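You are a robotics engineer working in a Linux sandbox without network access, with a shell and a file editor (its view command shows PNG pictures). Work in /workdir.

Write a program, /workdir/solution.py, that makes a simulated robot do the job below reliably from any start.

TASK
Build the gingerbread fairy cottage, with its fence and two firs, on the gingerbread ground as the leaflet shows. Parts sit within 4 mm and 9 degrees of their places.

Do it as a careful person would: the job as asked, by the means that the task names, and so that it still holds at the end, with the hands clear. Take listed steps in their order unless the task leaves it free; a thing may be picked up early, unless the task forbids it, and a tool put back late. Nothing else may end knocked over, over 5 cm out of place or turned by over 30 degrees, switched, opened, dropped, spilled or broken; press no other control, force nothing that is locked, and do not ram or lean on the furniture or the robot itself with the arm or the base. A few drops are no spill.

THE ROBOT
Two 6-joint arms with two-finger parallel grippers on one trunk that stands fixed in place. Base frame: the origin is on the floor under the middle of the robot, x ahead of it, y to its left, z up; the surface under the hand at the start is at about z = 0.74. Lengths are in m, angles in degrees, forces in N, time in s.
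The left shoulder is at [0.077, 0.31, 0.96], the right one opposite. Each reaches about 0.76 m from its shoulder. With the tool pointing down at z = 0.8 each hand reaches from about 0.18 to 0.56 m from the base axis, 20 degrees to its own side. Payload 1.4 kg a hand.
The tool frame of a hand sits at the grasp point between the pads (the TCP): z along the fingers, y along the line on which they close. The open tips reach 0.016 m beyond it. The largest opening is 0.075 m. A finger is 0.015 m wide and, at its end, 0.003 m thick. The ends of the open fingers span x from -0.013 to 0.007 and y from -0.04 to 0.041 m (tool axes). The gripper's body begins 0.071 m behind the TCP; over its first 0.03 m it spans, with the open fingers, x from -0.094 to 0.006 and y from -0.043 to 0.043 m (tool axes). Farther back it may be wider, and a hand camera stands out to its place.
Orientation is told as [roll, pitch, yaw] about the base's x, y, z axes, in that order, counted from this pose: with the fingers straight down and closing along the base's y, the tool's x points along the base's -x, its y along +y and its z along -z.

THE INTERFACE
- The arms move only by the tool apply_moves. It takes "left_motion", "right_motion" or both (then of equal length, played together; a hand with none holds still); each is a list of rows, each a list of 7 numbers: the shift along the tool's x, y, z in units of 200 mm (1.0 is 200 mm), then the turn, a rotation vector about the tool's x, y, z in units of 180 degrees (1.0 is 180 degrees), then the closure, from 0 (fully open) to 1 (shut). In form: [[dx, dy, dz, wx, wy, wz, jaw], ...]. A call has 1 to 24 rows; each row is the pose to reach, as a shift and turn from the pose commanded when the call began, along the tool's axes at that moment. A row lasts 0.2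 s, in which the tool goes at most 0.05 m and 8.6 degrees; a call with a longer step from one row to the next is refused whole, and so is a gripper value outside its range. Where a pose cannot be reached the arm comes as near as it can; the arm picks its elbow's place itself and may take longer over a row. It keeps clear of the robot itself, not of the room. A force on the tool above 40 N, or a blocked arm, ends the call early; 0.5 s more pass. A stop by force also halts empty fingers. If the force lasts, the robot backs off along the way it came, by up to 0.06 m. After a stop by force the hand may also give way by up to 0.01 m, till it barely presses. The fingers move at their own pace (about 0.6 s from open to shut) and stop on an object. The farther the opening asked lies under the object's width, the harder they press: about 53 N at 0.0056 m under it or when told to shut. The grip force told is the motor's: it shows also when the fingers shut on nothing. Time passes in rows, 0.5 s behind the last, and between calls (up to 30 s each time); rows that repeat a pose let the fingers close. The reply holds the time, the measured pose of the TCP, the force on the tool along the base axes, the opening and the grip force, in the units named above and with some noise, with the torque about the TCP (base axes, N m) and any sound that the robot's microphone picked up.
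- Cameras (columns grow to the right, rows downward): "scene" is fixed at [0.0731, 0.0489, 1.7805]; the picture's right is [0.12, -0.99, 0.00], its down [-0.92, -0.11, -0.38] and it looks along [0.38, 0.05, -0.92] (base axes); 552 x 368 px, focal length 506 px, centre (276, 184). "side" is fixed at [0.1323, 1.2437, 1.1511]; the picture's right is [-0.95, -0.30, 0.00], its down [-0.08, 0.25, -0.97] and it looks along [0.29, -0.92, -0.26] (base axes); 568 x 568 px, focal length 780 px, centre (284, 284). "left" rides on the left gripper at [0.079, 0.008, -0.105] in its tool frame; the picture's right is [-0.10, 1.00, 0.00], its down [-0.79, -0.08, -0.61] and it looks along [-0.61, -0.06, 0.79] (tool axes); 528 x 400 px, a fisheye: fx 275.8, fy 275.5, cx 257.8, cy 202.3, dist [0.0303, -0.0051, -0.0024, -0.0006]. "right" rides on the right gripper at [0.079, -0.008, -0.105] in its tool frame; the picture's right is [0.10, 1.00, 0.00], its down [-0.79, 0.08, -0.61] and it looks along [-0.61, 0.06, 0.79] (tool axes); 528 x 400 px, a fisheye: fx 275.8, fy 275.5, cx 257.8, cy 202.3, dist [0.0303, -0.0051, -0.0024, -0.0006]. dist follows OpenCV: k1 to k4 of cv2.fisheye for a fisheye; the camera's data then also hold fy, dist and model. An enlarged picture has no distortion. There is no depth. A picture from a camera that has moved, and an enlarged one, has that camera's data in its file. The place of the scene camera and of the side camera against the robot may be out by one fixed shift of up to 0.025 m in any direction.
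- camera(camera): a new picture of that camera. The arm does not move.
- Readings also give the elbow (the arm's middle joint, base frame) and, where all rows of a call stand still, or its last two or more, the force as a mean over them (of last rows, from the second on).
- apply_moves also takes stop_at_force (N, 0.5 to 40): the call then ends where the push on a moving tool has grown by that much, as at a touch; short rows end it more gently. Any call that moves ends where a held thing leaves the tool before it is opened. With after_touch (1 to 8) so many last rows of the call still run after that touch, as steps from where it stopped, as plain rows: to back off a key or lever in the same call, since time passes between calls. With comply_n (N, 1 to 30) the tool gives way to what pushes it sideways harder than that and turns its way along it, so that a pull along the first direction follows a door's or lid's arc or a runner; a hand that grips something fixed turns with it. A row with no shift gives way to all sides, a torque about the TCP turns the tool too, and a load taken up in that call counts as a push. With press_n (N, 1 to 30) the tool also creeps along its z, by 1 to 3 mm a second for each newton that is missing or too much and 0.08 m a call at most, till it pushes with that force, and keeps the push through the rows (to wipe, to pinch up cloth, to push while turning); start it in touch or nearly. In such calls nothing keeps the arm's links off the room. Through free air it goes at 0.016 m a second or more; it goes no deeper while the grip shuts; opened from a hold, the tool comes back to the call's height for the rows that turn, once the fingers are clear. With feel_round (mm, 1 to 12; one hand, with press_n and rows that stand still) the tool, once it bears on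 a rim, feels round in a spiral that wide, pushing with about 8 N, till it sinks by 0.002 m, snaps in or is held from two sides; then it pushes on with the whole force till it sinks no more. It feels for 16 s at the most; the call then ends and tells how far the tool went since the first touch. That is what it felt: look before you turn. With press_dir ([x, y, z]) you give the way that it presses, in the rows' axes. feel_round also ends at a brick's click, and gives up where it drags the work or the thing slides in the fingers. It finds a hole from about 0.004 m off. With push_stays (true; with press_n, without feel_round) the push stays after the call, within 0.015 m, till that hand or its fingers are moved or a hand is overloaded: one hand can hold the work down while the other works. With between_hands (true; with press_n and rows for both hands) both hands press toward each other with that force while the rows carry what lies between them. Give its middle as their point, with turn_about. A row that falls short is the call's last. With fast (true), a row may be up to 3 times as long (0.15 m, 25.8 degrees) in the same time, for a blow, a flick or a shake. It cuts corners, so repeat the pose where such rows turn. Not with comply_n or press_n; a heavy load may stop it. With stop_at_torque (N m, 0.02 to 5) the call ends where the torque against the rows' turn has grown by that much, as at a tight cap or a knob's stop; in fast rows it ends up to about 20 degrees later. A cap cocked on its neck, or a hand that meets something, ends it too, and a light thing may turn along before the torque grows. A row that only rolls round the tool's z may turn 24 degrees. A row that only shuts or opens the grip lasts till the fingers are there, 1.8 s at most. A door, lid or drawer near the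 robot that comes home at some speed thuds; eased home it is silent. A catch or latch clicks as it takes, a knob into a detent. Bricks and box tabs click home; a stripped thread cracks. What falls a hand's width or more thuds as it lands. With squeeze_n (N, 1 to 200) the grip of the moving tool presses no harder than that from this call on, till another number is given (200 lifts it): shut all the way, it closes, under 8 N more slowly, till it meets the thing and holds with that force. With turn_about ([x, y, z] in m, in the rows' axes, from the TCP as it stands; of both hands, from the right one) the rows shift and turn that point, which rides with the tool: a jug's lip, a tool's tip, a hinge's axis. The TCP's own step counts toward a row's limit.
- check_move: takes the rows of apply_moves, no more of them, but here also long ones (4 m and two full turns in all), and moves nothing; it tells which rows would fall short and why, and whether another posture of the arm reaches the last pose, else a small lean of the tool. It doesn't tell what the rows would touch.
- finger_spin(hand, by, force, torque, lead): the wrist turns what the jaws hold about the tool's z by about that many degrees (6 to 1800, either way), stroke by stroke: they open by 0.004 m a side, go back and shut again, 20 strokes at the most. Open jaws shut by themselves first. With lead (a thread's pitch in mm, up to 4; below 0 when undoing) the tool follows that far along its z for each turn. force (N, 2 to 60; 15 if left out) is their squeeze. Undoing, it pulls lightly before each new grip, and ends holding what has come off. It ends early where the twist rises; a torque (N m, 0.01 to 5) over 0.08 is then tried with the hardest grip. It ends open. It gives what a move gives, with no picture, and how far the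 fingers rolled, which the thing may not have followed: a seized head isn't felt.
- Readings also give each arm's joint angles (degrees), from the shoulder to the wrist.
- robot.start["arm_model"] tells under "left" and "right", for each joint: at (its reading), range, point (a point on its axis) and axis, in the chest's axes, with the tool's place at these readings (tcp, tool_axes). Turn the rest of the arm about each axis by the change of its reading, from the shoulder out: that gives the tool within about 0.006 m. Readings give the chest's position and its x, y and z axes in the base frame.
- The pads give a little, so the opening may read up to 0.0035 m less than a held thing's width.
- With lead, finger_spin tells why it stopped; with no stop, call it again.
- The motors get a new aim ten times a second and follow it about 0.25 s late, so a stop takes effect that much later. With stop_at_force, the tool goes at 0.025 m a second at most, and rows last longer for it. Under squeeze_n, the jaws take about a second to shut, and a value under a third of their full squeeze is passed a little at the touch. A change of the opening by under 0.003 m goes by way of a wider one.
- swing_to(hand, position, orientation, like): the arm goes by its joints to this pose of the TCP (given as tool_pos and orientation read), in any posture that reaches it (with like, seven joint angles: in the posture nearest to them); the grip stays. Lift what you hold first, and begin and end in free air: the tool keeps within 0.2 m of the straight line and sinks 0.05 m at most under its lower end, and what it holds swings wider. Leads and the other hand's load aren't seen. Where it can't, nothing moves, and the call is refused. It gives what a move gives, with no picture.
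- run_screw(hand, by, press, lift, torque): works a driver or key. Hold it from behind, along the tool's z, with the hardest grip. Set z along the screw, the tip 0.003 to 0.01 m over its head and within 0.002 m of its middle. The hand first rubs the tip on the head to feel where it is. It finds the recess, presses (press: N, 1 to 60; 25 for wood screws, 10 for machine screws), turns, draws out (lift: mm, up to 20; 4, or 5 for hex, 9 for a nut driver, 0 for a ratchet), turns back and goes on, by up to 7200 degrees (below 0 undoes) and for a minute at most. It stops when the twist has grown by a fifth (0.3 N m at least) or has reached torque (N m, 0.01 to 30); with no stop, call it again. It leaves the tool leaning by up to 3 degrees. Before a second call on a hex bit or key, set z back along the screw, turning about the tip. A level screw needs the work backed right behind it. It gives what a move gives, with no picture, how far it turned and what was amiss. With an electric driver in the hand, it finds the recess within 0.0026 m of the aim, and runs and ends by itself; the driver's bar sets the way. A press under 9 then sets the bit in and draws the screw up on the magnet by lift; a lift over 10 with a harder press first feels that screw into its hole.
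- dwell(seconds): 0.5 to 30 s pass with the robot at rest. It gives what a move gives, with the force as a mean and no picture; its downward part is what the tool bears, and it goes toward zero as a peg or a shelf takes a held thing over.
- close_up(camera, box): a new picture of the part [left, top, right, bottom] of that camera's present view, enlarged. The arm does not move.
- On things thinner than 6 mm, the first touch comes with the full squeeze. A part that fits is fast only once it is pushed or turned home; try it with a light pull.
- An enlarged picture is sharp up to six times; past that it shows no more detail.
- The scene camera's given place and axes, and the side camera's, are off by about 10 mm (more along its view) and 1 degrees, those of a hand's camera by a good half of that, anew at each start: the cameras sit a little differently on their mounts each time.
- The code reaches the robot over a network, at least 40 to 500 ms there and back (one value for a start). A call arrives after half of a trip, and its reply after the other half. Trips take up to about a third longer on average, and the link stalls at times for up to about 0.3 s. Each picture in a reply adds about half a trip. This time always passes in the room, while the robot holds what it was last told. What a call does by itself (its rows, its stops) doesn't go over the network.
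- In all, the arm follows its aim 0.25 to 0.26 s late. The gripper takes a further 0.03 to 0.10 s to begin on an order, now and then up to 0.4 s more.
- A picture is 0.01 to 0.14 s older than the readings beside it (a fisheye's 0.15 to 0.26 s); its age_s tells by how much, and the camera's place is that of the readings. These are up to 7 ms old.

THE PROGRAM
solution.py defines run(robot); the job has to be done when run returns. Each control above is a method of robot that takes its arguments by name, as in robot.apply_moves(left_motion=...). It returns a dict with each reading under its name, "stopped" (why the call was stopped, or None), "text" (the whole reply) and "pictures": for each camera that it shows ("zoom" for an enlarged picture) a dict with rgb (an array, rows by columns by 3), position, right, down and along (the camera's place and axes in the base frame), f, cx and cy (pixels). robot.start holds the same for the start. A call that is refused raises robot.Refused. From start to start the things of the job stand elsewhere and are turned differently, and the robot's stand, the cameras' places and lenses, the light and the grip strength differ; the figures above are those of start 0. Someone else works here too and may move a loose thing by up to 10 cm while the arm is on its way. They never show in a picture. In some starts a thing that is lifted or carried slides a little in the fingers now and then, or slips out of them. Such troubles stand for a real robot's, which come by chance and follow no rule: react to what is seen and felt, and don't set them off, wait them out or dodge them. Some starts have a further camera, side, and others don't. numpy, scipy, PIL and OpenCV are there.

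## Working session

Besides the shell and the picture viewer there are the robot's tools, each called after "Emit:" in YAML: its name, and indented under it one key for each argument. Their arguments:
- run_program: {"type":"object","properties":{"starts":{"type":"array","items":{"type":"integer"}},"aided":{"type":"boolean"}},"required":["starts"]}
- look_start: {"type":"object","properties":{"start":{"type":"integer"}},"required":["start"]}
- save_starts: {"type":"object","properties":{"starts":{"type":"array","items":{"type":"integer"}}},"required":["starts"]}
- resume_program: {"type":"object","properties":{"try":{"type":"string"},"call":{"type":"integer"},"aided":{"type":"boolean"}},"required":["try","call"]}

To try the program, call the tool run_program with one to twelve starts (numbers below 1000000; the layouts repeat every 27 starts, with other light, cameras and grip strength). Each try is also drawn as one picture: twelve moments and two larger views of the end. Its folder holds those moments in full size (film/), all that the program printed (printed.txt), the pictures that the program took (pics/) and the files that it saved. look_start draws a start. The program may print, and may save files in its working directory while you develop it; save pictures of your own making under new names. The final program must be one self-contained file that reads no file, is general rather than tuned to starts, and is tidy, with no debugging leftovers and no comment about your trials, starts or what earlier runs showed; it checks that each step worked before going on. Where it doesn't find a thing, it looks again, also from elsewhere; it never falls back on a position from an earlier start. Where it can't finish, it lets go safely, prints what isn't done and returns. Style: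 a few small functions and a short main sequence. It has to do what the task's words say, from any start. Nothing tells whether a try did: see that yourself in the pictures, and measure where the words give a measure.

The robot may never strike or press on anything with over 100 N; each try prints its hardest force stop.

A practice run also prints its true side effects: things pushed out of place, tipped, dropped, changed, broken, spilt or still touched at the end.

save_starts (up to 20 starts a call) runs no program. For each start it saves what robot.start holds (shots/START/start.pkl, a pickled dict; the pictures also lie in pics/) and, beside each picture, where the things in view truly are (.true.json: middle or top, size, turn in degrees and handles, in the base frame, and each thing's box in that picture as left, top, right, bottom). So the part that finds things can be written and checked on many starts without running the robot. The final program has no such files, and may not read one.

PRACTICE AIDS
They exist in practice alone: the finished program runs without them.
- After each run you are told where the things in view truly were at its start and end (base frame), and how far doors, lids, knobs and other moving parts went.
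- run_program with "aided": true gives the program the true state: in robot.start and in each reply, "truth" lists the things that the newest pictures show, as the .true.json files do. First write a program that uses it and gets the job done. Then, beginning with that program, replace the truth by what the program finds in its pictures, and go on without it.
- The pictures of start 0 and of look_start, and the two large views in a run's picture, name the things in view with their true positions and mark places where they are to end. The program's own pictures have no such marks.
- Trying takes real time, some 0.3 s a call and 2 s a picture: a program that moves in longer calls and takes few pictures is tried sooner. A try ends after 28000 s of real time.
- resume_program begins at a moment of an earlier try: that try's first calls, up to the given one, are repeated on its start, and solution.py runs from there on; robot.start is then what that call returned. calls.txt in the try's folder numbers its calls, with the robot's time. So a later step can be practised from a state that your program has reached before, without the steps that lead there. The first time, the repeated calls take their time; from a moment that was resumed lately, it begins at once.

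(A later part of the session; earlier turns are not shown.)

```bash
cd /workdir && cat src/25_parts.py src/50_room.py && sed -n 1,144p src/20_shapes.py
```

```text
BEAD = 0.5  # height of an icing line's middle over its face
GABLE = mirrored((58, 0), (58, 29.5), (72, 47.6), (78, 64.4), (72.8, 69.5), (66.4, 63.1), (46.9, 82.6), (46.9, 40.6),
                 (37.6, 40.6), (37.6, 84), (35, 94.5), (0, 129.6))
GABLE_ICING = [[(-32.5, 90), (0, 122.5), (32.5, 90)], scallops(-30, 30, 84, 4, 5)]
DOORWAY_GABLE = Shape("doorway gable", [Prism("ginger", GABLE, [[(15.2, 14.3), (-15.2, 14.3), *arc(0, 46.6, 15.2, 180, 0, 6)]])],
                      GABLE_ICING + [[(18, 11.7), (-18, 11.7), *arc(0, 47, 18, 180, 0, 6), (18, 11.7)]],
                      spans=[(0, 7, 90, 14), (36.5, 23, 0, 43), (-36.5, 23, 0, 43)], necks=[(91.5, 72)])
WINDOW_GABLE = Shape("window gable", [Prism("ginger", GABLE, [arc(0, 52, 12.7, 360, 30, 11)])],
                     GABLE_ICING + [arc(0, 52, 15, 0, 360, 12)], spans=[(0, 21, 90, 42)], necks=[(91.5, 72)])
WALL = Shape("wall", [Prism("ginger", mirrored((34, 0), (35.7, 1.7), (35.7, 30.8), (44.7, 30.8), (44.7, 1.7), (46.4, 0), (58, 0), (58, 60)))],
             [frame(0, 33.2, 14, 12.2), [(0, 21), (0, 45.4)], [(-14, 33.2), (14, 33.2)], scallops(-32, 32, 56.7, 4, 5.2)],
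             spans=[(x, 30, 90, 60) for x in (-20, 0, 20)])
DOOR = Shape("door", [Prism("red", [(-15, 0), (15, 0), *arc(0, 42.6, 15, 0, 180, 6)])],
             [[(-10.2, 16.5), (10.2, 16.5), *arc(0, 42.9, 10.2, 0, 180, 6), (-10.2, 16.5)]],
             spans=[(0, 14, 0, 30), (0, 34, 0, 30)], necks=[(36, 30)], step=1.5)
FENCE = Shape("fence", [Prism("ginger", mirrored((45, 0), (45, 39), (36, 50), (27, 39), (18, 50), (9, 39), (0, 50)))],
              [[(x, 15), (x, 41)] for x in range(-36, 37, 18)] + [[(-42, 31.7), (42, 31.7)]],
              spans=[(x, 25, 90, 50) for x in (-18, 0, 18)])
FORK = Shape("forked fir half", [Prism("fir", mirrored((24, 0), (24, 12), *tiers(12), (10.7, 84), (6.6, 84), (4.6, 82), (4.6, 47.4)))],
             snow(12), spans=[(0, 43, 0, 56), (0, 4, 0, 48)], necks=[(67, 38)])
POINT = Shape("pointed fir half", [Prism("fir", mirrored((4.6, 37.2), (4.6, 2), (6.6, 0), *tiers(0), (0, 92)))],
              snow(0) + [scallops(-11, 11, 68.8, 2, 5.2)], spans=[(0, 31, 0, 56), (0, 57, 0, 38)], necks=[(55, 38)])
ROOF = Shape("roof", [Prism("cocoa", frame(0, 0, 46, 60)[:4]), Prism("red", arc(0, 0, 8.8, 0, 345, 23), low=3.5, high=18)],
             lattice(), step=4, faces=(1,))
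ROLL = Shape("ridge roll", [Prism("wafer", arc(0, 0, 6.5, 0, 345, 23), low=-60, high=60)], covers=[])
RINGS = [(-55, 65, 61, 6), (-55, -15, 61, 6), (-76, -41, 6, 18), (0, -80, 48, 6), (95, 52, 27, 6), (98, -45, 27, 6)]
GROUND = Shape("ground", [Prism("lawn", [corner for k, (x, y) in enumerate(frame(0, 0, 140, 90)[:4])
                                         for corner in arc(x, y, 10, 90 * k - 90, 90 * k, 2)], low=-18, high=0)],
               [frame(*ring) for ring in RINGS], step=4, faces=(1,),
               covers=[lifted(frame(0, 0, 166, 116) + frame(0, 0, 146, 96), -19)])

# The leaflet: each part, its place on the ground, and how far above that place it first meets something.
UPRIGHT, CROSSWISE = spin(X, 90), spin(Z, 90) @ spin(X, 90)
LEAFLET = [
    [(DOORWAY_GABLE, shift(-55, -15, -12) @ UPRIGHT, 12), (WINDOW_GABLE, shift(-55, 65, -12) @ UPRIGHT, 12)],
    [(WALL, shift(x, 25, 0) @ CROSSWISE, 80) for x in (-96.2, -13.8)],
    [(FENCE, shift(0, -80, -12) @ UPRIGHT, 12), (DOOR, shift(-76, -41, -12) @ CROSSWISE, 12)],
    [(ROOF, shift(-55 + 36 * side, 25, 86.8) @ spin(Y, 45 * side), 10) for side in (-1, 1)],
    [(ROLL, shift(-55, 25, 125) @ UPRIGHT, 10)],
    [(FORK, shift(x, y, -12) @ UPRIGHT, 12) for x, y, _, _ in RINGS[4:]],
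    [(POINT, shift(x, y, 0) @ CROSSWISE, 72) for x, y, _, _ in RINGS[4:]]]


# ---------------------------------------------------------------- moving among the things

REST = np.array([-35, -10, 85, 80, 90, -30.0])


class Part:
    """A thing with its pose T, which is None while it is not found, and its place on the ground once it is built in."""

    def __init__(self, shape):
        self.shape, self.T, self.place, self.squash = shape, None, None, FIRM

    @property
    def centre(self):
        return put(self.T, self.shape.middle[None])[0]


def keeps_off(shape, poses, obstacles):
    """How far a shape keeps from the obstacles in each of its poses, up to 40 mm."""
    middles = put(poses, shape.middle[None])[:, 0]
    reach = shape.radius + 40 + obstacles[:, 3]
    close = box_distance(obstacles[:, :3], middles.min(0), middles.max(0)) < reach
    obstacles, reach = obstacles[close], reach[close]
    which, point = np.nonzero(norm(obstacles[:, :3] - middles[:, None]) < reach)
    local = np.einsum("ni,nij->nj", obstacles[point, :3] - poses[which, :3, 3], poses[which, :3, :3])
    least = np.full(len(poses), 40.0)
    np.minimum.at(least, which, shape.distance(local) - obstacles[point, 3])
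    return least


class Room:
    """The two arms and what is known to stand about."""

    def __init__(self, robot):
        self.arms = Arm(robot, "left"), Arm(robot, "right")
        self.ground, self.parts = Part(GROUND), [Part(shape) for step in LEAFLET for shape, _, _ in step]
        self.leaflet = np.zeros((0, 3))

    @property
    def floor(self):
        """Nothing unknown stands higher than this."""
        lost = [part.shape for part in self.parts if part.T is None and part.shape not in (ROOF, ROLL)]
        return max([LAWN + 10] + [RACK + shape.cloud[:, 1].max() for shape in lost])

    def fence_off_leaflet(self):
        """Notes the nearest place where the leaflet can stand, leaning back behind the ground and the parts."""
        y, up = grid(self.ground.T[1, 3] + np.arange(-250, 451, 20), np.arange(0, 270, 20)).T
        foot = put(self.ground.T, grid((-160, 160), (-110, 110), (0,)))[:, 0].max() + 10 + 0 * y
        for part in self.known():
            foot = np.maximum(foot, (np.abs(y - part.centre[1]) < 150) * (put(part.T, part.shape.cloud)[:, 0].max() + 40))
        self.leaflet = np.c_[foot + 0.45 * up, y, TABLE + up]

    def other(self, arm):
        return self.arms[arm is self.arms[0]]

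    def holder(self, part):
        return next((arm for arm in self.arms if arm.load is part), None)

    def known(self, but=()):
        return [part for part in self.parts if part.T is not None and part not in but]

    def blockers(self, but=()):
        return [(part.shape, part.T) for part in (self.ground, *self.parts) if part.T is not None and part not in but]

    def found(self, part, T):
        """Notes a part's pose. What is built moves with the ground."""
        if part is self.ground and part.T is not None:
            for built in self.known():
                built.T = built.T if built.place is None else T @ inv(part.T) @ built.T
        if part.shape is ROLL and not self.holder(part):
            T = T @ spin(Z, np.degrees(np.arctan2(-T[2, 0], T[2, 1])))
        part.T = T
        if self.holder(part):
            self.holder(part).grasp = inv(T) @ self.holder(part).T

    def things(self, but=()):
        """Points on the things to keep off, each with a radius."""
        return lifted(np.concatenate([self.leaflet] + [put(part.T, part.shape.cloud) for part in self.known(but)]), 0)

    def limbs(self, arm):
        """The same for an arm, as it stands and where it is bound."""
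        poses = np.r_[[arm.T], arm.bound]
        return np.r_[lifted(put(poses, arm.hand.cloud).reshape(-1, 3), 0), lifted(arm.balls(arm.solve(poses)).reshape(-1, 3), 50)]

    def obstacles(self, arm):
        return np.r_[self.things(but=[arm.load]), self.limbs(self.other(arm))]

    def clearance(self, arm, q, obstacles, at_work=None):
        """How far the arm and its load keep from the obstacles, the table and the trunk, at each of the joint angles.

        Given a hand at_work, it is told for that hand without a load, and the fingertips may go low.
        """
        T, balls, gripper = arm.tool(q), arm.balls(q), at_work or arm.hand
        least, outer = keeps_off(gripper, T, obstacles), [gripper.corners] + ([] if at_work else [gripper.tips])
        if arm.load and not at_work:
            outer.append(put(inv(arm.grasp), thin(arm.load.shape.cloud, 80)))
            least = np.minimum(least, keeps_off(arm.load.shape, T @ inv(arm.grasp), obstacles))
        x, y, z = np.moveaxis(put(T, np.concatenate(outer)), -1, 0)
        trunk = np.minimum(np.maximum(x - 150, z - 920), np.hypot(x - 70, np.abs(y) - 300) - 60)
        least = np.minimum(least, np.minimum(z - self.floor, np.minimum(trunk, x - 70)).min(-1))
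        least = np.minimum(least, balls[..., 2].min(-1) - 45 - self.floor)
        high = obstacles[obstacles[:, 2] > 830]
        high = np.r_[high[high[:, 3] > 0], thin(high, 150)]
        return np.minimum(least, (norm(balls[:, :, None] - high[:, :3]) - high[:, 3]).min((1, 2), initial=999) - 50)

    def route(self, arm, goal, margin=18):
        """Joint angles that lead clear of everything to the goal, by way of further postures if need be."""
        start, obstacles = arm.aim, self.obstacles(arm)
        ends = self.clearance(arm, np.array([start, goal]), obstacles)

        def leg(a, b):
            return np.linspace(a, b, int(np.abs(b - a).max() / 2) + 2)

        def clear(path):
            away = np.array([norm(path - start), norm(path - goal)])
            needed = np.minimum(margin, (ends[:, None] - 2 + away / 2).min(0))
            return all((self.clearance(arm, path[k::4], obstacles) >= needed[k::4]).all() for k in (2, 0, 1, 3) if k < len(path))

        if clear(leg(start, goal)):
            return leg(start, goal)
        for size in 0.5, 1, 2:
            share = RANDOM.uniform(-0.1, 1.1, (120, 1)).clip(0, 1)
            ways = start + share * (goal - start) + size * RANDOM.normal((0, -14, -3, 6, 0, 0), (8, 10, 12, 10, 10, 10), (120, 6))
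            ways = ways[(ease(ways) > 3) & (self.clearance(arm, ways, obstacles) > margin + 8)]
            ways = ways[np.argsort(norm(ways - start) + norm(ways - goal))]
            outs = [way for way in ways[np.argsort(norm(ways - start))][:20] if clear(leg(start, way))]
            ins = [way for way in ways[np.argsort(norm(ways - goal))][:20] if clear(leg(way, goal))]
            pairs = [(a, a) for a in outs] + [(b, b) for b in ins] + [(a, b) for a in outs for b in ins]
            pairs.sort(key=lambda p: norm(p[0] - start) + norm(p[1] - p[0]) + norm(goal - p[1]))
            for a, b in pairs[:60]:
                path = np.r_[leg(start, a), leg(a, b), leg(b, goal)]
                if clear(path):
                    return path
        return None

    def travel(self, arm, goal, rest=0):
        path = self.route(arm, goal)
        other = self.other(arm)
        if path is None and not other.load:
            self.park(other)
            path = self.route(arm, goal)
        if path is None:
            raise Trouble(f"no free way for the {arm.name} arm")
        arm.follow(path, rest=rest)

    def park(self, arm):
        if norm(arm.aim - REST) > 1:
            path = self.route(arm, REST)
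            if path is None:
                raise Trouble(f"no free way back for the {arm.name} arm")
            arm.follow(path)

    def stands(self, arm, target, near, far, count=5000):
        """Random postures from which the arm's camera sees the target clear of its fingers, and the camera's places."""
        heading, dip, roll, up, aside = RANDOM.uniform((0, 95, 0, -24, -22), (360, 180, 360, -12, 22), (count, 5)).T
        camera = (pose(target) @ spin(Z, heading) @ spin(Y, dip) @ pose(np.outer(-RANDOM.uniform(near, far, count), Z))
                  @ spin(Z, roll) @ spin(X, up) @ spin(Y, aside))
        q = arm.solve(camera @ inv(arm.mount))
        fine = (ease(q) > 6) & (np.abs(q[:, 4] - 90) < 65)
        return q[fine], camera[fine, :3, 3]


# ---------------------------------------------------------------- shapes

def along(line, step):
    """Points spread along a polyline, with the direction of the line at each."""
    line = np.asarray(line, float)
    points, ways = [], []
    for a, b in zip(line, line[1:]):
        count = max(1, round(norm(b - a) / step))
        points += [a + (b - a) * (k + 0.5) / count for k in range(count)]
        ways += [unit(b - a)] * count
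    return np.array(points), np.array(ways)


def lifted(flat, z):
    return np.c_[flat, np.full(len(flat), z)]


class Prism:
    """A counter-clockwise outline in x and y, with clockwise holes, that fills z from low to high."""

    def __init__(self, colour, outline, holes=(), low=-3.5, high=3.5):
        self.colour, self.low, self.high = colour, low, high
        self.loops = [np.array(loop, float) for loop in (outline, *holes)]
        self.corner = self.loops[0].min(0) - 30
        size = (self.loops[0].max(0) + 30 - self.corner) * 2
        inside = np.zeros(size[::-1].astype(int), np.uint8)
        cv2.fillPoly(inside, [np.int32((loop - self.corner) * 32) for loop in self.loops], 1, shift=4)
        self.field = (cv2.distanceTransform(1 - inside, cv2.DIST_L2, 5)
                      - cv2.distanceTransform(inside, cv2.DIST_L2, 5)) / 2

    def rim(self, points):
        """How far the points lie outside the outline, seen along z."""
        cell = ((points[..., :2] - self.corner) * 2 + 0.5).astype(np.int32)
        rows, columns = self.field.shape
        return self.field[cell[..., 1].clip(0, rows - 1), cell[..., 0].clip(0, columns - 1)]

    def distance(self, points):
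        return np.maximum(self.rim(points), np.maximum(self.low - points[..., 2], points[..., 2] - self.high))

    def edges(self, step):
        """Points on the edges: for each its place, the edge's direction and the normals of its two faces."""
        rows = []
        for loop in self.loops:
            points, ways = along([*loop, loop[0]], step)
            ways = lifted(ways, 0)
            for z, face in (self.low, -Z), (self.high, Z):
                rows.append(np.stack([lifted(points, z), ways, np.cross(ways, Z), face + 0 * ways], 1))
            sides = np.cross(lifted(unit(np.roll(loop, -1, 0) - loop), 0), Z)
            if self.high - self.low > 10:
                for z in np.arange(self.low + step / 2, self.high, step):
                    rows.append(np.stack([lifted(loop, z), Z + 0 * sides, sides, np.roll(sides, 1, 0)], 1))
        return np.concatenate(rows)

    def faces(self, step):
        """Points spread over the inside of both faces."""
        low, high = self.loops[0].min(0), self.loops[0].max(0)
        flat = grid(*[np.arange(a + (b - a) % step / 2, b, step) for a, b in zip(low, high)])
        flat = flat[self.rim(flat) < -2]
        return np.r_[lifted(flat, self.low), lifted(flat, self.high)]


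def probes(groups):
    """Rows of a point and what a picture earns there for the first material, the second and icing."""
    groups = [(thin(points, 60), earns) for points, earns in groups]
    return np.float32([[*point, *np.divide(earns, len(points))] for points, earns in groups for point in points])


class Shape:
    """Prisms, with lines of icing on the faces of the first.

    spans are where fingers that come from a face can hold it: x, y, the direction they close in, and the width.
    necks are where fingers that come from the top can hold it by both edges: y, and the width.
    covers are flat polygons that stand for it in a picture.
    """

    def __init__(self, name, prisms, icing=(), spans=(), necks=(), covers=None, step=2.5, faces=(-1, 1)):
        self.name, self.prisms, self.spans, self.necks, body = name, prisms, spans, necks, prisms[0]
        self.covers = [lifted(body.loops[0], z) for z in (body.low, body.high)] if covers is None else covers
        self.colour = body.colour
        self.edges = [prism.edges(step) for prism in prisms]
        self.icing = np.zeros((0, 3, 3))  # place, direction, normal of the face
        for line in icing:
            points, ways = along(line, step)
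            for face in faces:
                rows = [lifted(points, face * (body.high + BEAD)), lifted(ways, 0), np.tile(face * Z, (len(points), 1))]
                self.icing = np.r_[self.icing, np.stack(rows, 1)]
        self.cloud = np.concatenate([e[::2, 0] for e in self.edges] + [prism.faces(8) for prism in prisms])
        self.middle = (self.cloud.min(0) + self.cloud.max(0)).round() / 2
        self.radius = norm(self.cloud - self.middle).max()
        self.probes = self.face_probes() if icing else self.rod_probes()

    def face_probes(self):
        body = self.prisms[0]
        face, icing = (points[points[:, 2] > body.high - 1] for points in (body.faces(4), self.icing[:, 0]))
        plain = face[norm(face[:, None] - icing).min(1) > 4]
        edges = self.edges[0][self.edges[0][:, 3, 2] > 0.5]
        around = edges[:, 0] + 7 * edges[:, 2]
        alone = 1.5 if self.colour == "red" else 0.4  # other parts may show behind one of their own colour
        groups = [(plain, (1, 0, -1)), (icing, (0, 0, 1.5)), (around[body.rim(around) > 5], (-alone, 0, 0))]
        return probes(groups + [(prism.faces(3), (0, 0.5, 0)) for prism in self.prisms[1:]])

    def rod_probes(self):
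        end = self.prisms[0].high
        length = np.linspace(2 - end, end - 2, 25)
        return probes([(grid((-3, 3), (0,), length), (2.2, 0, 0)), (grid((-12, 12), (0,), length), (-2.2, 0, 0)),
                       (grid((0,), (0,), (-end - 9, -end - 5, end + 5, end + 9)), (-0.6, 0, 0))])

    def distance(self, points):
        return np.min([prism.distance(points) for prism in self.prisms], 0)


def mirrored(*half):
    """The whole outline for its right half."""
    return [*half, *[(-x, y) for x, y in half[::-1] if x]]


def arc(x, y, radius, start, end, pieces):
    angles = np.radians(np.linspace(start, end, pieces + 1))
    return [(x + radius * np.cos(a), y + radius * np.sin(a)) for a in angles]


def frame(x, y, half_x, half_y):
    return [(x + a * half_x, y + b * half_y) for a, b in ((1, -1), (1, 1), (-1, 1), (-1, -1), (1, -1))]


def scallops(left, right, y, count, sag):
    """A line that hangs in bows between two ends."""
    t = np.linspace(0, count, 4 * count + 1)
    return np.c_[left + (right - left) * t / count, y - sag * np.abs(np.sin(np.pi * t))]


def tiers(y):
    return [(x, y + up) for x, up in ((36, 0), (36, 3), (19.1, 30.6), (28.2, 30.6), (12.2, 56.8), (19.3, 56.8))]


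def snow(y):
    return [scallops(8 * side, end * side, y + up, 2, 5) for side in (1, -1) for end, up in ((26, 17.8), (21, 41))]


def lattice():
    ends = [(c, max(-41, c - 55), min(41, c + 55)) for c in range(-78, 79, 26)]
    return [[(a, slope * (a - c)), (b, slope * (b - c))] for c, a, b in ends for slope in (1, -1)]
```

```bash
cd /workdir && cat src/60_look.py src/65_find.py && cat dev/log.py dev/resume.py dev/cheat.py mk.sh
```

```text
# ---------------------------------------------------------------- looking

def snap(room, arm, target, radius):
    picture = arm.photo(target, radius)
    return View(picture, arm.T @ arm.mount, target, [(hand(round(each.width)), each.T) for each in room.arms])


def rows_between(q, others):
    """Roughly how many rows the way between postures takes."""
    return np.abs((others - q) / (5, 5, 6, 8, 8, 8)).max(-1)


def free_stands(room, arm, target, near, far, count=120):
    """Postures that see the target and are clear of everything, the nearest first, with the camera's places."""
    for farther in 1, 1.4, 2:
        q, eyes = room.stands(arm, target, near, far * farther)
        order = np.argsort(rows_between(arm.q, q) + RANDOM.exponential(12, len(q)))[:round(count * farther ** 2)]
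        order = order[room.clearance(arm, q[order], room.obstacles(arm)) > 25] if len(q) else order
        if len(order):
            return q[order], eyes[order]
    raise Trouble(f"the {arm.name} camera finds no place to look from")


def overlook(room, arm, target, radius, heading):
    """A picture of a patch of the table, steeply from above and as nearly as can be along the heading."""
    q, eyes = free_stands(room, arm, target, 1.5 * radius, 2.3 * radius, 300)
    astray = np.degrees(np.arccos(unit(eyes - target) @ (spin(Z, heading) @ spin(Y, -35))[:3, 2]))
    room.travel(arm, q[np.argmax(norm(eyes - target) / radius * 20 - astray - rows_between(arm.q, q) / 3)], rest=1)
    return snap(room, arm, target, radius)


def vantage(room, arm, parts, target, radius, eyes_before=()):
    """Moves the camera to where it tells most about the parts, beyond what earlier pictures tell."""
    q, eyes = free_stands(room, arm, target, max(170, 2.2 * radius), max(330, 3.5 * radius))
    other = room.other(arm)
    blockers = room.blockers(but=parts) + [(part.shape, part.T) for part in parts] + [(other.hand, other.T)]
    before = [0.3 * np.eye(6) + sum(insight(part.shape, part.T, eye, blockers) for eye in eyes_before) for part in parts]
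    merit = [sum(np.linalg.slogdet(old + insight(part.shape, part.T, eye, blockers))[1] for part, old in zip(parts, before))
             for eye in eyes[:30]]
    room.travel(arm, q[np.argmax(merit - 0.06 * rows_between(arm.q, q[:30]))], rest=1)


def calibrate(room, sightings):
    """Finds the ground's pose, and each arm's joint offsets, camera mount and base, that explain the sightings."""
    first = room.ground.T
    usual = np.r_[0, 0.6, np.zeros(14), -0.55, 0]
    leeway = np.r_[0.7, 0.5, 0.6, 4, 3, 3.5, 5, 5, 9, 0.5, 0.5, 0.5, 20, 10, 5, 0.5, 0.4, 0.1]

    def errors(numbers):
        T = room.ground.T = first @ nudge(numbers[36:])
        rows = [numbers[:36], [(T[2, 3] - LAWN) / 0.5], T[:2, 2] / 0.002]
        for arm, own in zip(room.arms, usual + leeway * numbers[:36].reshape(2, 18)):
            foot = shift(60, 300 * arm.side, 960)
            arm.offset, arm.mount, arm.base = own[:6], arm.told_mount @ nudge(own[6:12]), foot @ nudge(own[12:]) @ inv(foot)
            rows.append((arm.tool(REST) - arm.told(REST))[:3, 3] / 6)
            if sightings[arm]:
                q, seen = map(np.array, zip(*sightings[arm]))
                rows.append((gap(T, arm.tool(q) @ arm.mount @ seen) / np.repeat([0.7, 0.15], 3)).ravel())
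        return np.concatenate(rows)

    errors(least_squares(errors, np.zeros(42), loss="soft_l1", f_scale=2).x)


def glimpse(robot):
    """Roughly where the fixed camera sees the ground; failing that, the middle of the table."""
    middle, picture = np.array([460, 50, LAWN]), robot.camera(camera="scene")["pictures"]["scene"]
    view = View(picture, camera_pose(picture), middle, [])
    T, rating, _ = best_pose(GROUND, guesses(view, GROUND, rests(GROUND)), [view])
    return np.r_[T[:2, 3], LAWN] if rating > 0.6 else middle


def sight_ground(room, view, rough):
    """The ground's pose in the camera's frame, or None. rough is how unsure it still is, from 0 to 1."""
    if room.ground.T is None:
        poses = guesses(view, GROUND, rests(GROUND))
    else:
        poses = room.ground.T @ nudge(RANDOM.normal(size=(8000, 6)) * (30, 30, 10, 2, 2, 3) * rough)
    for T in seek(GROUND, poses, np.array([6, 6, 10, 2, 2, 3]), [view])[0][:3] if len(poses) else ():
        (T,), agreement = fit([(GROUND, T, (30, 30, 30, 6, 6, 6), FIRM)], [view], reaches=(8, 6, 4, 3, 2, 1.5, 1, 1))
        if agreement.min() > 0.4:
            return inv(view.T) @ T
    return None


def learn_arms(room, lead):
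    """Finds the ground, and from how it looks in several postures learns where the hands and cameras truly are."""
    sightings = {arm: [] for arm in room.arms}
    for arm in room.arms:
        for look in range(20):
            target = lead + RANDOM.normal(size=3) * (12, 12, 0) * look if room.ground.T is None else room.ground.T[:3, 3]
            rough = 0.4 if sightings[arm] else 1
            q, _ = free_stands(room, arm, target, 280, 420, 300)
            novelty = np.min([norm((q - old) * (1, 1, 1, 1, 1, 0.6)) for old, _ in sightings[arm] + [(arm.q, 0)]], 0)
            room.travel(arm, q[np.argmax(novelty * bool(look) - rows_between(arm.q, q))], rest=1)
            view = snap(room, arm, target, 160 + 50 * rough)
            seen = sight_ground(room, view, rough)
            if seen is not None:
                sightings[arm].append((arm.q, seen))
                room.ground.T = view.T @ seen if room.ground.T is None else room.ground.T
                calibrate(room, sightings)
                room.fence_off_leaflet()
            if len(sightings[arm]) == 6:
                break
        else:
            raise Trouble("the ground is not to be found")
        room.park(arm)


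# ---------------------------------------------------------------- finding and measuring the parts

PATCHES = [(560, 400), (330, 500), (330, 250), (540, -230), (330, -130), (560, -30), (560, 170), (330, -380), (560, -450)]


def masked(room, views, but=()):
    for view in views:
        view.blockers = view.hands + room.blockers(but)
    return views


def rests(shape):
    """The ways in which a loose thing rests: lying on the table, a board or the lawn, or standing in a rack."""
    if shape is GROUND:
        return np.array([shift(z=LAWN)])
    if shape is ROLL:
        return np.array([shift(z=z + 6.5) @ UPRIGHT for z in (TABLE, TABLE + 8, LAWN)])
    lying = [shift(z=z + 3.5) for z in (TABLE, TABLE + 8, LAWN)]
    return np.array(lying + [shift(z=RACKED) @ UPRIGHT] * (0 if shape is ROOF else 4))


def best_pose(shape, poses, views):
    """The best pose bred from the given ones, with its rating and its agreement."""
    if not len(poses):
        return None, 0, 0
    poses, ratings = seek(shape, poses, np.full(6, 3.0), views)
    (T,), agreement = fit([(shape, poses[0], [4] * 6, FIRM)], views, reaches=(4, 3, 2, 1.5, 1))
    return T, ratings[0], agreement.mean()


def identify(room, wanted, lead, views):
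    """Finds which of the wanted parts the views show at the lead's place, and notes it."""
    rivals = {part.shape: part for part in wanted if part.T is None and part.shape.colour == lead.shape.colour}
    results = []
    for shape, part in rivals.items():
        poses = guesses(views[-1], shape, rests(shape))
        poses = np.r_[poses[norm(put(poses, shape.middle[None])[:, 0] - lead.centre) < 50], [lead.T] * 20]
        T, rating, agreement = best_pose(shape, poses, views)
        results.append((rating * agreement * (agreement > 0.4), part, T))
    score, part, T = max(results, key=lambda result: result[0])
    clash = part.shape.distance(put(inv(T), room.things()[:, :3])).min(initial=9) < -2
    if score > 0.45 and not clash:
        room.found(part, T)
    return part.T is not None


def follow_leads(room, arm, wanted, overview, least):
    """Looks closer at whatever in the overview resembles a wanted part with at least that rating and agreement."""
    for shape in dict.fromkeys(part.shape for part in wanted):
        mistaken = []
        while any(part.T is None and part.shape is shape for part in wanted) and len(mistaken) < 3:
            overview.blockers = overview.hands + room.blockers() + mistaken
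            lead = Part(shape)
            lead.T, *merits = best_pose(shape, guesses(overview, shape, rests(shape)), [overview])
            if np.any(np.less(merits, least)):
                break
            vantage(room, arm, [lead], lead.centre, shape.radius + 35, [overview.T[:3, 3]])
            if not identify(room, wanted, lead, masked(room, [overview, snap(room, arm, lead.centre, shape.radius + 35)])):
                mistaken.append((shape, lead.T))


def search(room, wanted, patches):
    """Looks over the patches of the table, each time round from another side and less choosily, until all are found."""
    for heading, least in (0, (0.8, 0.3)), (60, (0.7, 0.15)), (-60, (0.6, 0)):
        for x, y in patches:
            arm = room.arms[int(y < 50)]
            arm = room.other(arm) if arm.load else arm
            with contextlib.suppress(Trouble):
                follow_leads(room, arm, wanted, overlook(room, arm, np.array([x, y, LAWN]), 200, heading), least)
            if all(part.T is not None for part in wanted):
                return
    raise Trouble("not to be found: " + ", ".join(part.shape.name for part in wanted if part.T is None))


def measure(room, parts, views, enough=0.3):
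    """Fits the parts to the views, as the last camera sees them, seeking round about if need be. Tells if all agree."""
    poses, views = [part.T for part in parts], masked(room, views, but=parts)
    for _ in range(2):
        things = [(part.shape, T, (6, 6, 6, 4, 4, 4), part.squash) for part, T in zip(parts, poses)]
        fitted, agreement = fit(things, views)
        if agreement.mean(1).min() > enough:
            for part, T in zip(parts, fitted):
                room.found(part, T)
            return True
        for k in np.nonzero(agreement.mean(1) <= enough)[0]:
            spread = (25, 25, 2, 1, 1, 6) if parts[k] is room.ground else (9, 9, 9, 9, 9, 9)
            middle = pose(parts[k].shape.middle)
            about = parts[k].T @ middle @ nudge(RANDOM.normal(size=(20000, 6)) * spread) @ inv(middle)
            poses[k] = seek(parts[k].shape, about, np.full(6, 3.0), views)[0][0]
    return False


def locate(room, part):
    """Measures a part that no hand holds, and searches for it if it is not where it was. Gives the views that show it."""
    for _ in range(2):
        centre, radius = part.centre, part.shape.radius + 25
        arm = room.arms[int(centre[1] < 30)]
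        arm = room.other(arm) if arm.load else arm
        vantage(room, arm, [part], centre, radius)
        views = [snap(room, arm, centre, radius)]
        if measure(room, [part], views, enough=0.4):
            return views
        last, part.T = part.T, None
        try:
            search(room, [part], sorted([tuple(centre[:2])] + PATCHES, key=lambda patch: norm(patch - centre[:2])))
        finally:
            part.T = last if part.T is None else part.T
    raise Trouble(f"the {part.shape.name} cannot be made out")


def survey(room):
    """Finds all the parts."""
    search(room, room.parts, PATCHES)
    room.fence_off_leaflet()


import sys
np.set_printoptions(precision=1, suppress=True, linewidth=200)
_log = open('log.txt', 'w'); _ms = open('meas.pkl', 'wb'); SPY = None; ROOM = None
def L(*a): print(f'{SPY.n:4d} {SPY.t:6.0f} cpu{time.process_time():4.0f}', *a, file=_log, flush=True)
def wrap(owner, name, after):
    old = owner[name] if isinstance(owner, dict) else getattr(owner, name)
    def new(*a, **k):
        try: r = old(*a, **k)
        except Trouble as e: L(name, 'TROUBLE', e); raise
        after(r, *a, **k); return r
    owner.__setitem__(name, new) if isinstance(owner, dict) else setattr(owner, name, new)
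G_ = globals()
def state(room):
    return dict(arms=[{k: getattr(a, k) for k in ('offset', 'base', 'mount', 'told_mount', 'aim', 'q', 'opening', 'width', 'grasp', 'lens')} for a in room.arms],
                loads=[room.parts.index(a.load) if a.load else None for a in room.arms], ground=room.ground.T, parts=[(p.T, p.place, p.squash) for p in room.parts], leaflet=room.leaflet)
def restore(room, s):
    for a, d, k in zip(room.arms, s['arms'], s['loads']): a.__dict__.update(d); a.load = None if k is None else room.parts[k]
    room.ground.T, room.leaflet = s['ground'], s['leaflet']
    for p, e in zip(room.parts, s['parts']): p.T, p.place, p.squash = (*e, FIRM)[:3]
def keep(room, tag): L('STATE', tag); pickle.dump(state(room), open(f'state{SPY.n}.pkl', 'wb'))
def _snap(v, room, arm, *a): v.call = SPY.n; v.truth = SPY.truth
wrap(G_, 'snap', _snap)
_LASTFIT = [None]
wrap(G_, 'fit', lambda r, *a, **k: _LASTFIT.__setitem__(0, r))
_measure = measure
def measure(room, parts, views, **k):
    before = [p.T for p in parts]; ok = _measure(room, parts, views, **k); ag = _LASTFIT[0][1]
    L('measure', ok, [v.call for v in views], *[f'{p.shape.name} {np.array2string(a, precision=2)} moved {gap(b @ pose(p.shape.middle), p.T @ pose(p.shape.middle))}' for p, b, a in zip(parts, before, ag)])
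    pickle.dump(dict(n=SPY.n, ok=ok, names=[p.shape.name for p in parts], before=before, squash=[p.squash for p in parts], after=[p.T for p in parts], views=[(v.call, v.T, v.range, [(getattr(s, 'name', None) or s.opening, T) for s, T in v.blockers]) for v in views]), _ms); _ms.flush()
    return ok
wrap(G_, 'best_pose', lambda r, shape, poses, views: r[1] > 0.8 and r[2] > .25 and L(' pose', shape.name, [getattr(v, 'call', 0) for v in views], put(r[0], shape.middle[None])[0], f'{r[1]:.2f} {r[2]:.2f}'))
wrap(G_, 'identify', lambda r, room, wanted, lead, views: L('identify', lead.shape.name, r, 'left', sum(p.T is None for p in wanted)))
def _plan(h, room, part, *a, **k):
    t = ''
    while isinstance(h, Hold): g = h.grip; t += f' {h.arm.name} w{g.width:.0f} tips {put(g.T, np.array([[0, 0, 16]]))[0]} z {np.array2string(g.T[:3, 2], precision=2)} cost {h.cost:.1f};'; h = h.then
    L('plan', part.shape.name, t)
wrap(G_, 'plan', _plan)
wrap(Arm, 'stroke', lambda r, arm, start, end, beyond, trim: L(f'  stroke passed {r[0]:.1f} sq {arm.width:.1f}/{arm.squeeze:.0f}', 'load' if arm.load else 'tool', gap(end @ inv(arm.grasp), arm.load.T) if arm.load else gap(end, arm.T), 'F', SPY.last[arm.name + '_contact_force']))
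wrap(Arm, 'jaws', lambda r, arm, opening, **k: L(f'  jaws {opening:.0f} -> {arm.width:.1f}', SPY.last[arm.name + '_finger_force']))
wrap(G_, 'push_home', lambda r, arm, part, place, *a: L('  push_home', r, gap(place, part.T), 'F', SPY.last[arm.name + '_contact_force']))
def _seated(r, room, part, place):
    m = pose(part.shape.middle); off = min((gap(room.ground.T @ t @ m, part.T @ m) for t in twins(part.shape, place)), key=norm)
    if norm(off[:3]) < 60: L('seated', part.shape.name, r, off)
wrap(G_, 'seated', _seated)
for _n in ('hand_over', 'pick', 'insert', 'locate', 'meeting', 'vantage'): wrap(G_, _n, lambda *a, **k: None)
wrap(G_, 'build', lambda r, room, part, *a: keep(room, 'built ' + part.shape.name))
wrap(G_, 'survey', lambda r, room: keep(room, 'surveyed'))
wrap(G_, 'learn_arms', lambda r, room, lead: (keep(room, 'learnt'), L([(a.offset, gap(a.told_mount, a.mount)) for a in room.arms])))
_init = Room.__init__
def _roominit(self, robot):
    global ROOM
    _init(self, robot); ROOM = self
Room.__init__ = _roominit
_run = run
def run(robot):
    global SPY
    SPY = Spy(robot)
    try: _run(SPY)
    except Enough: pass
    except Exception: traceback.print_exc(file=sys.stdout)
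    L('end'); print(f'end t={SPY.t:.0f} calls={SPY.n} cpu={time.process_time():.0f} built={sum(p.place is not None for p in ROOM.parts)}')
class Enough(Exception): pass
MAXT = [4]; _print = print
def print(*a, **k):
    _print(*a, **k)
    if 'trying again' in str(a[0]):
        L('RETRY', *a); MAXT[0] -= 1
        if not MAXT[0]: raise Enough
_s = pickle.load(open(f'/workdir/runs/{RESUME[0]}/state{RESUME[1]}.pkl', 'rb'))
_first = pickle.load(open(f'/workdir/runs/{RESUME[0]}/calls.pkl', 'rb'))[2]
_init2 = Room.__init__
def _init3(self, robot):
    robot.n = RESUME[1]
    robot.start = {**_first, **robot.start, 'truth': _first.get('truth'), 'pictures': {n: a['lens'] for n, a in zip(('left', 'right'), _s['arms'])}}
    _init2(self, robot); restore(self, _s)
Room.__init__ = _init3
def learn_arms(room, lead): pass
def glimpse(robot): pass
if _s['parts'][0][0] is not None:
    def survey(room): pass
def survey(room):
    things = {}
    for t in SPY.start['truth']: things[tuple(t['centre'])] = t
    for shape, T in map(truth_pose, things.values()):
        part = next((p for p in room.parts if p.shape is shape and p.T is None), None)
        if part: room.found(part, T)
    room.fence_off_leaflet(); keep(room, 'surveyed')
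#!/bin/bash
cd /workdir; ./build.sh dev/rec.py dev/log.py "$@"; cd dev; python3 smoke.py 2>&1 | tail -5
```

```bash
cd /workdir && cat dev/exp8.py dev/rec.py dev/mock.py; ls dev; grep -h "left the\|stopped" -r runs/02[01]*/calls.txt | head
```

```text
def raw(arm, openings, dz=0, **k):
    rows = [[0, 0, dz / 200, 0, 0, 0] + [1 - o / 75] for o in openings]
    if dz: rows[-1][2] = 0
    r = arm.robot.apply_moves(**{arm.name + '_motion': rows}, **k); arm.opening = openings[-1]; arm.read(r)
    if r['stopped']: arm.aim = arm.q
    return bool(r['stopped'])
METHODS = dict(E=lambda a, o: raw(a, [26]) | raw(a, [o]) | raw(a, [o] * 2), G=lambda a, o: raw(a, [38]) | raw(a, [o]) | raw(a, [o] * 2),
               H=lambda a, o: raw(a, [26]) | raw(a, [o + 0.5]) | raw(a, [o + 0.5] * 2))
def assemble(room):
    Arm.clasp = lambda arm, w: setattr(arm, 'squeeze', 5) or setattr(arm, 'width', 7)
    k = int(room.ground.T[0, 3] > 420) * 2
    for part in sorted(room.parts, key=lambda p: p.centre[0]):
        if part.shape in (ROOF, ROLL): continue
        try:
            views = locate(room, part)
            hs = holds(room, part, part.T, 5, [g for g in grips(part.shape) if g.width == 7])
            if not hs: continue
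            hold = min(hs, key=lambda h: h.cost + h.grip.cost); arm = hold.arm
            room.park(room.other(arm)); grasp(room, hold, part, views); k += 1
            out = f'{part.shape.name[:4]} {arm.name[0]}'; o = 5.7
            if k % 3 == 0:
                for n in range(3):
                    raw(arm, [19], squeeze_n=200); stop = raw(arm, [0] * 8, squeeze_n=2 + k // 3 % 2 * 5); out += f" Q{2 + k // 3 % 2 * 5}:{arm.width * 10:.0f}/{arm.squeeze:.0f}{'!' * stop}"
                raw(arm, [19], squeeze_n=200)
            else:
              for n in range(18):
                name = 'EGH'[(k + n) % 3]; stop = METHODS[name](arm, o); out += f" {name}{arm.squeeze:.0f}{'!' * stop}"
                if arm.squeeze < 1.5 or stop:
                    o -= 1.3; out += f'({arm.width:.1f}) |'
                    if o < 4: break
            print(out); let_go(arm, hold.grip)
        except Trouble as e: print(part.shape.name, e)

# ======== development only
import pickle, time, os, traceback
LOG = []
class Spy:
    def __init__(s, robot):
        s.robot = robot; s.start = robot.start; s.Refused = robot.Refused; s.truth = {}; s.n = 0; s.t = 0; s.wait = 0; s.last = robot.start
        s.f = open('calls.pkl', 'wb'); s.note(robot.start, 'start', {})
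    def note(s, r, name, kw):
        d = {k: v for k, v in r.items() if k != 'pictures'}
        d['pictures'] = {k: {**p, 'rgb': cv2.imencode('.png', np.uint8(p['rgb']))[1]} for k, p in r.get('pictures', {}).items()}
        pickle.dump((name, kw, d), s.f); s.f.flush(); s.t = r.get('t', s.t)
        if 'truth' in r: s.truth = r['truth']
        if 'left_width' in r: s.last = r
    def __getattr__(s, name):
        def call(**kw):
            r = getattr(s.robot, name)(**kw); s.n += 1; s.note(r, name, kw); return r
        return call
def truth_pose(t):
    n = t['name']; c = np.array(t['centre']) * 1e3; yaw = t.get('yaw', 0)
    if 'ground' in n: return GROUND, pose((c[0], c[1], LAWN)) @ spin(Z, yaw)
    if 'roof' in n and 'board' not in n: return ROOF, pose(c - (0, 0, 9)) @ spin(Z, yaw)
    if 'roll' in n: return ROLL, pose(c) @ spin(Z, yaw) @ spin(X, 90)
    for key, shape in (('doorway', DOORWAY_GABLE), ('window', WINDOW_GABLE), ('wall', WALL), ('cottage door', DOOR), ('fence', FENCE), ('forked', FORK), ('pointed', POINT)):
        if key in n: return shape, pose(c) @ spin(Z, yaw) @ spin(X, 90 - t['tilt']) @ pose(-shape.middle)
    return None, None
"runs main.py's logic on a kinematic world with true poses instead of vision"
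from fake import *
import traceback
class World(Fake):
    def __init__(s,n,things=None):
        super().__init__(n);s.things=[[a,b] for a,b in (things or truths(n))];s.held={};s.bumps={};s.pics=0;s.slip=None
    def apply_moves(s,**kw):
        h='left' if 'left_motion' in kw else 'right';T0=s.T[h];w0=s.w[h];rows=np.array(kw[h+'_motion']);jaw=rows[-1,6]
        super().apply_moves(**kw);T=T0@nudge(rows[:,:6]*(200,200,200,180,180,180))
        assert ease(joints(1 if h=='left' else -1,T)).min()>-1.5,'limit'
        if h in s.held and 75*(1-jaw)>s.held[h][2]+1:
            th=s.held.pop(h)[0]
            if not s.held: th[1]=shift(z=4)@th[1]
        elif h not in s.held and 75*(1-jaw)<min(5,w0*1e3-.5):
            for th in s.things:
                if th[0] is GROUND: continue
                x,y,z=put(inv(s.T[h])@th[1],np.r_[th[0].cloud,np.concatenate(th[0].edges)[:,0]]).T;m=(abs(x)<8)&(z<17)&(z>-15)&(abs(y)<w0*500+3)
                if m.sum()>1: s.held[h]=(th,inv(s.T[h])@th[1],np.ptp(y[m])-1.5)
        if h in s.held:
            th,rel,w=s.held[h];th[1]=s.T[h]@rel;s.w[h]=w/1e3
            if s.slip and s.slip(s,th): del s.held[h];s.w[h]=0
        for th in s.things:
            if th[0] is GROUND or h in s.held and th is s.held[h][0]: continue
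            d=keeps_off(hand(round(s.w[h]*1e3)),T,lifted(put(th[1],th[0].cloud),0)).min()
            if d<-1.5: s.bumps[h[0]+'>'+th[0].name]=min(round(d,1),s.bumps.get(h[0]+'>'+th[0].name,0))
        r=s.reply();r[h+'_finger_force']=6*(h in s.held);return r
    def close_up(s,camera,box):
        r=super().close_up(camera,box);r['pictures']['zoom']['rgb']=np.zeros((8,8,3),np.uint8);s.pics+=1;return r
def play(n,things=None,verbose=False,slip=None):
    W=World(n,things);W.slip=slip;notes=[]
    def learn(room,lead):
        room.ground.T=[t[1] for t in W.things if t[0] is GROUND][0];room.ground.th=[t for t in W.things if t[0] is GROUND][0]
    def survey(room):
        free=list(W.things)
        for p in room.parts:
            k=[k for k,t in enumerate(free) if t[0] is p.shape][0];p.th=free.pop(k);room.found(p,p.th[1]);p.th[1]=p.T
        room.fence_off_leaflet()
    def measure(room,parts,views,enough=0):
        for p in parts:
            if norm(gap(p.T,p.th[1])[:3])>40: return False
        for p in parts: room.found(p,p.th[1])
        return True
    def search(room,wanted,patches):
        for p in wanted: room.found(p,p.th[1])
    M.glimpse=lambda r:0
    M.learn_arms,M.survey,M.measure,M.search=learn,survey,measure,search
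    if not hasattr(M,'plan0'): M.plan0=M.plan
    def plan(room,part,*a,**k):
        h=M.plan0(room,part,*a,**k);x=h;t=part.shape.name[:4]+':'
        while isinstance(x,Hold): t+=f'{x.arm.name[0].upper()}{x.grip.width:.0f}';x=x.then
        notes.append(t+(f'({h.cost:.0f})' if h else 'none'));return h
    if not hasattr(M,'seated0'): M.seated0=M.seated
    M.seated=lambda room,part,place:M.seated0(room,part,shift(z=-4*bool(room.holder(part)))@place)
    M.plan=plan;M.print=lambda *a:notes.append('['+' '.join(map(str,a))+']')
    t=time.time()
    try: M.run(W)
    except Exception: traceback.print_exc()
    print(n,f'robot {W.t:.0f}s calls {W.calls} pics {W.pics} cpu {time.time()-t:.0f}s',W.bumps,' '.join(x for k,x in enumerate(notes) if x not in notes[max(0,k-2):k]))
if __name__=='__main__':
    for n in sys.argv[1:]: play(int(n))
__pycache__
arm0.py
at.py
cal.pkl
cal1.py
cal2.pkl
cal2.py
cal3.py
cheat.py
dv.py
ed.py
exp1.py
exp2.py
exp3.py
exp4.py
exp5.py
exp6.py
exp7.py
exp8.py
faces.py
fake.py
gfit.py
kin.py
log.py
mock.py
reach.py
rec.py
resume.py
shp.pkl
shp.py
smoke.py
t1.pkl
t1.py
t10.py
t11.py
t12.py
t13.py
t14.py
t15.py
t16.py
t17.py
t18.py
t19.py
t2.py
t20.py
t21.py
t22.py
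t23.py
t24.py
t25.py
t26.py
t27.py
t28.py
t3.py
t30.py
t31.py
t32.py
t33.py
t34.py
t35.py
t36.py
t37.py
t38.py
t39.py
t4.py
t40.py
t5.py
t6.py
t7.py
t8.py
t9.py
util.py
```

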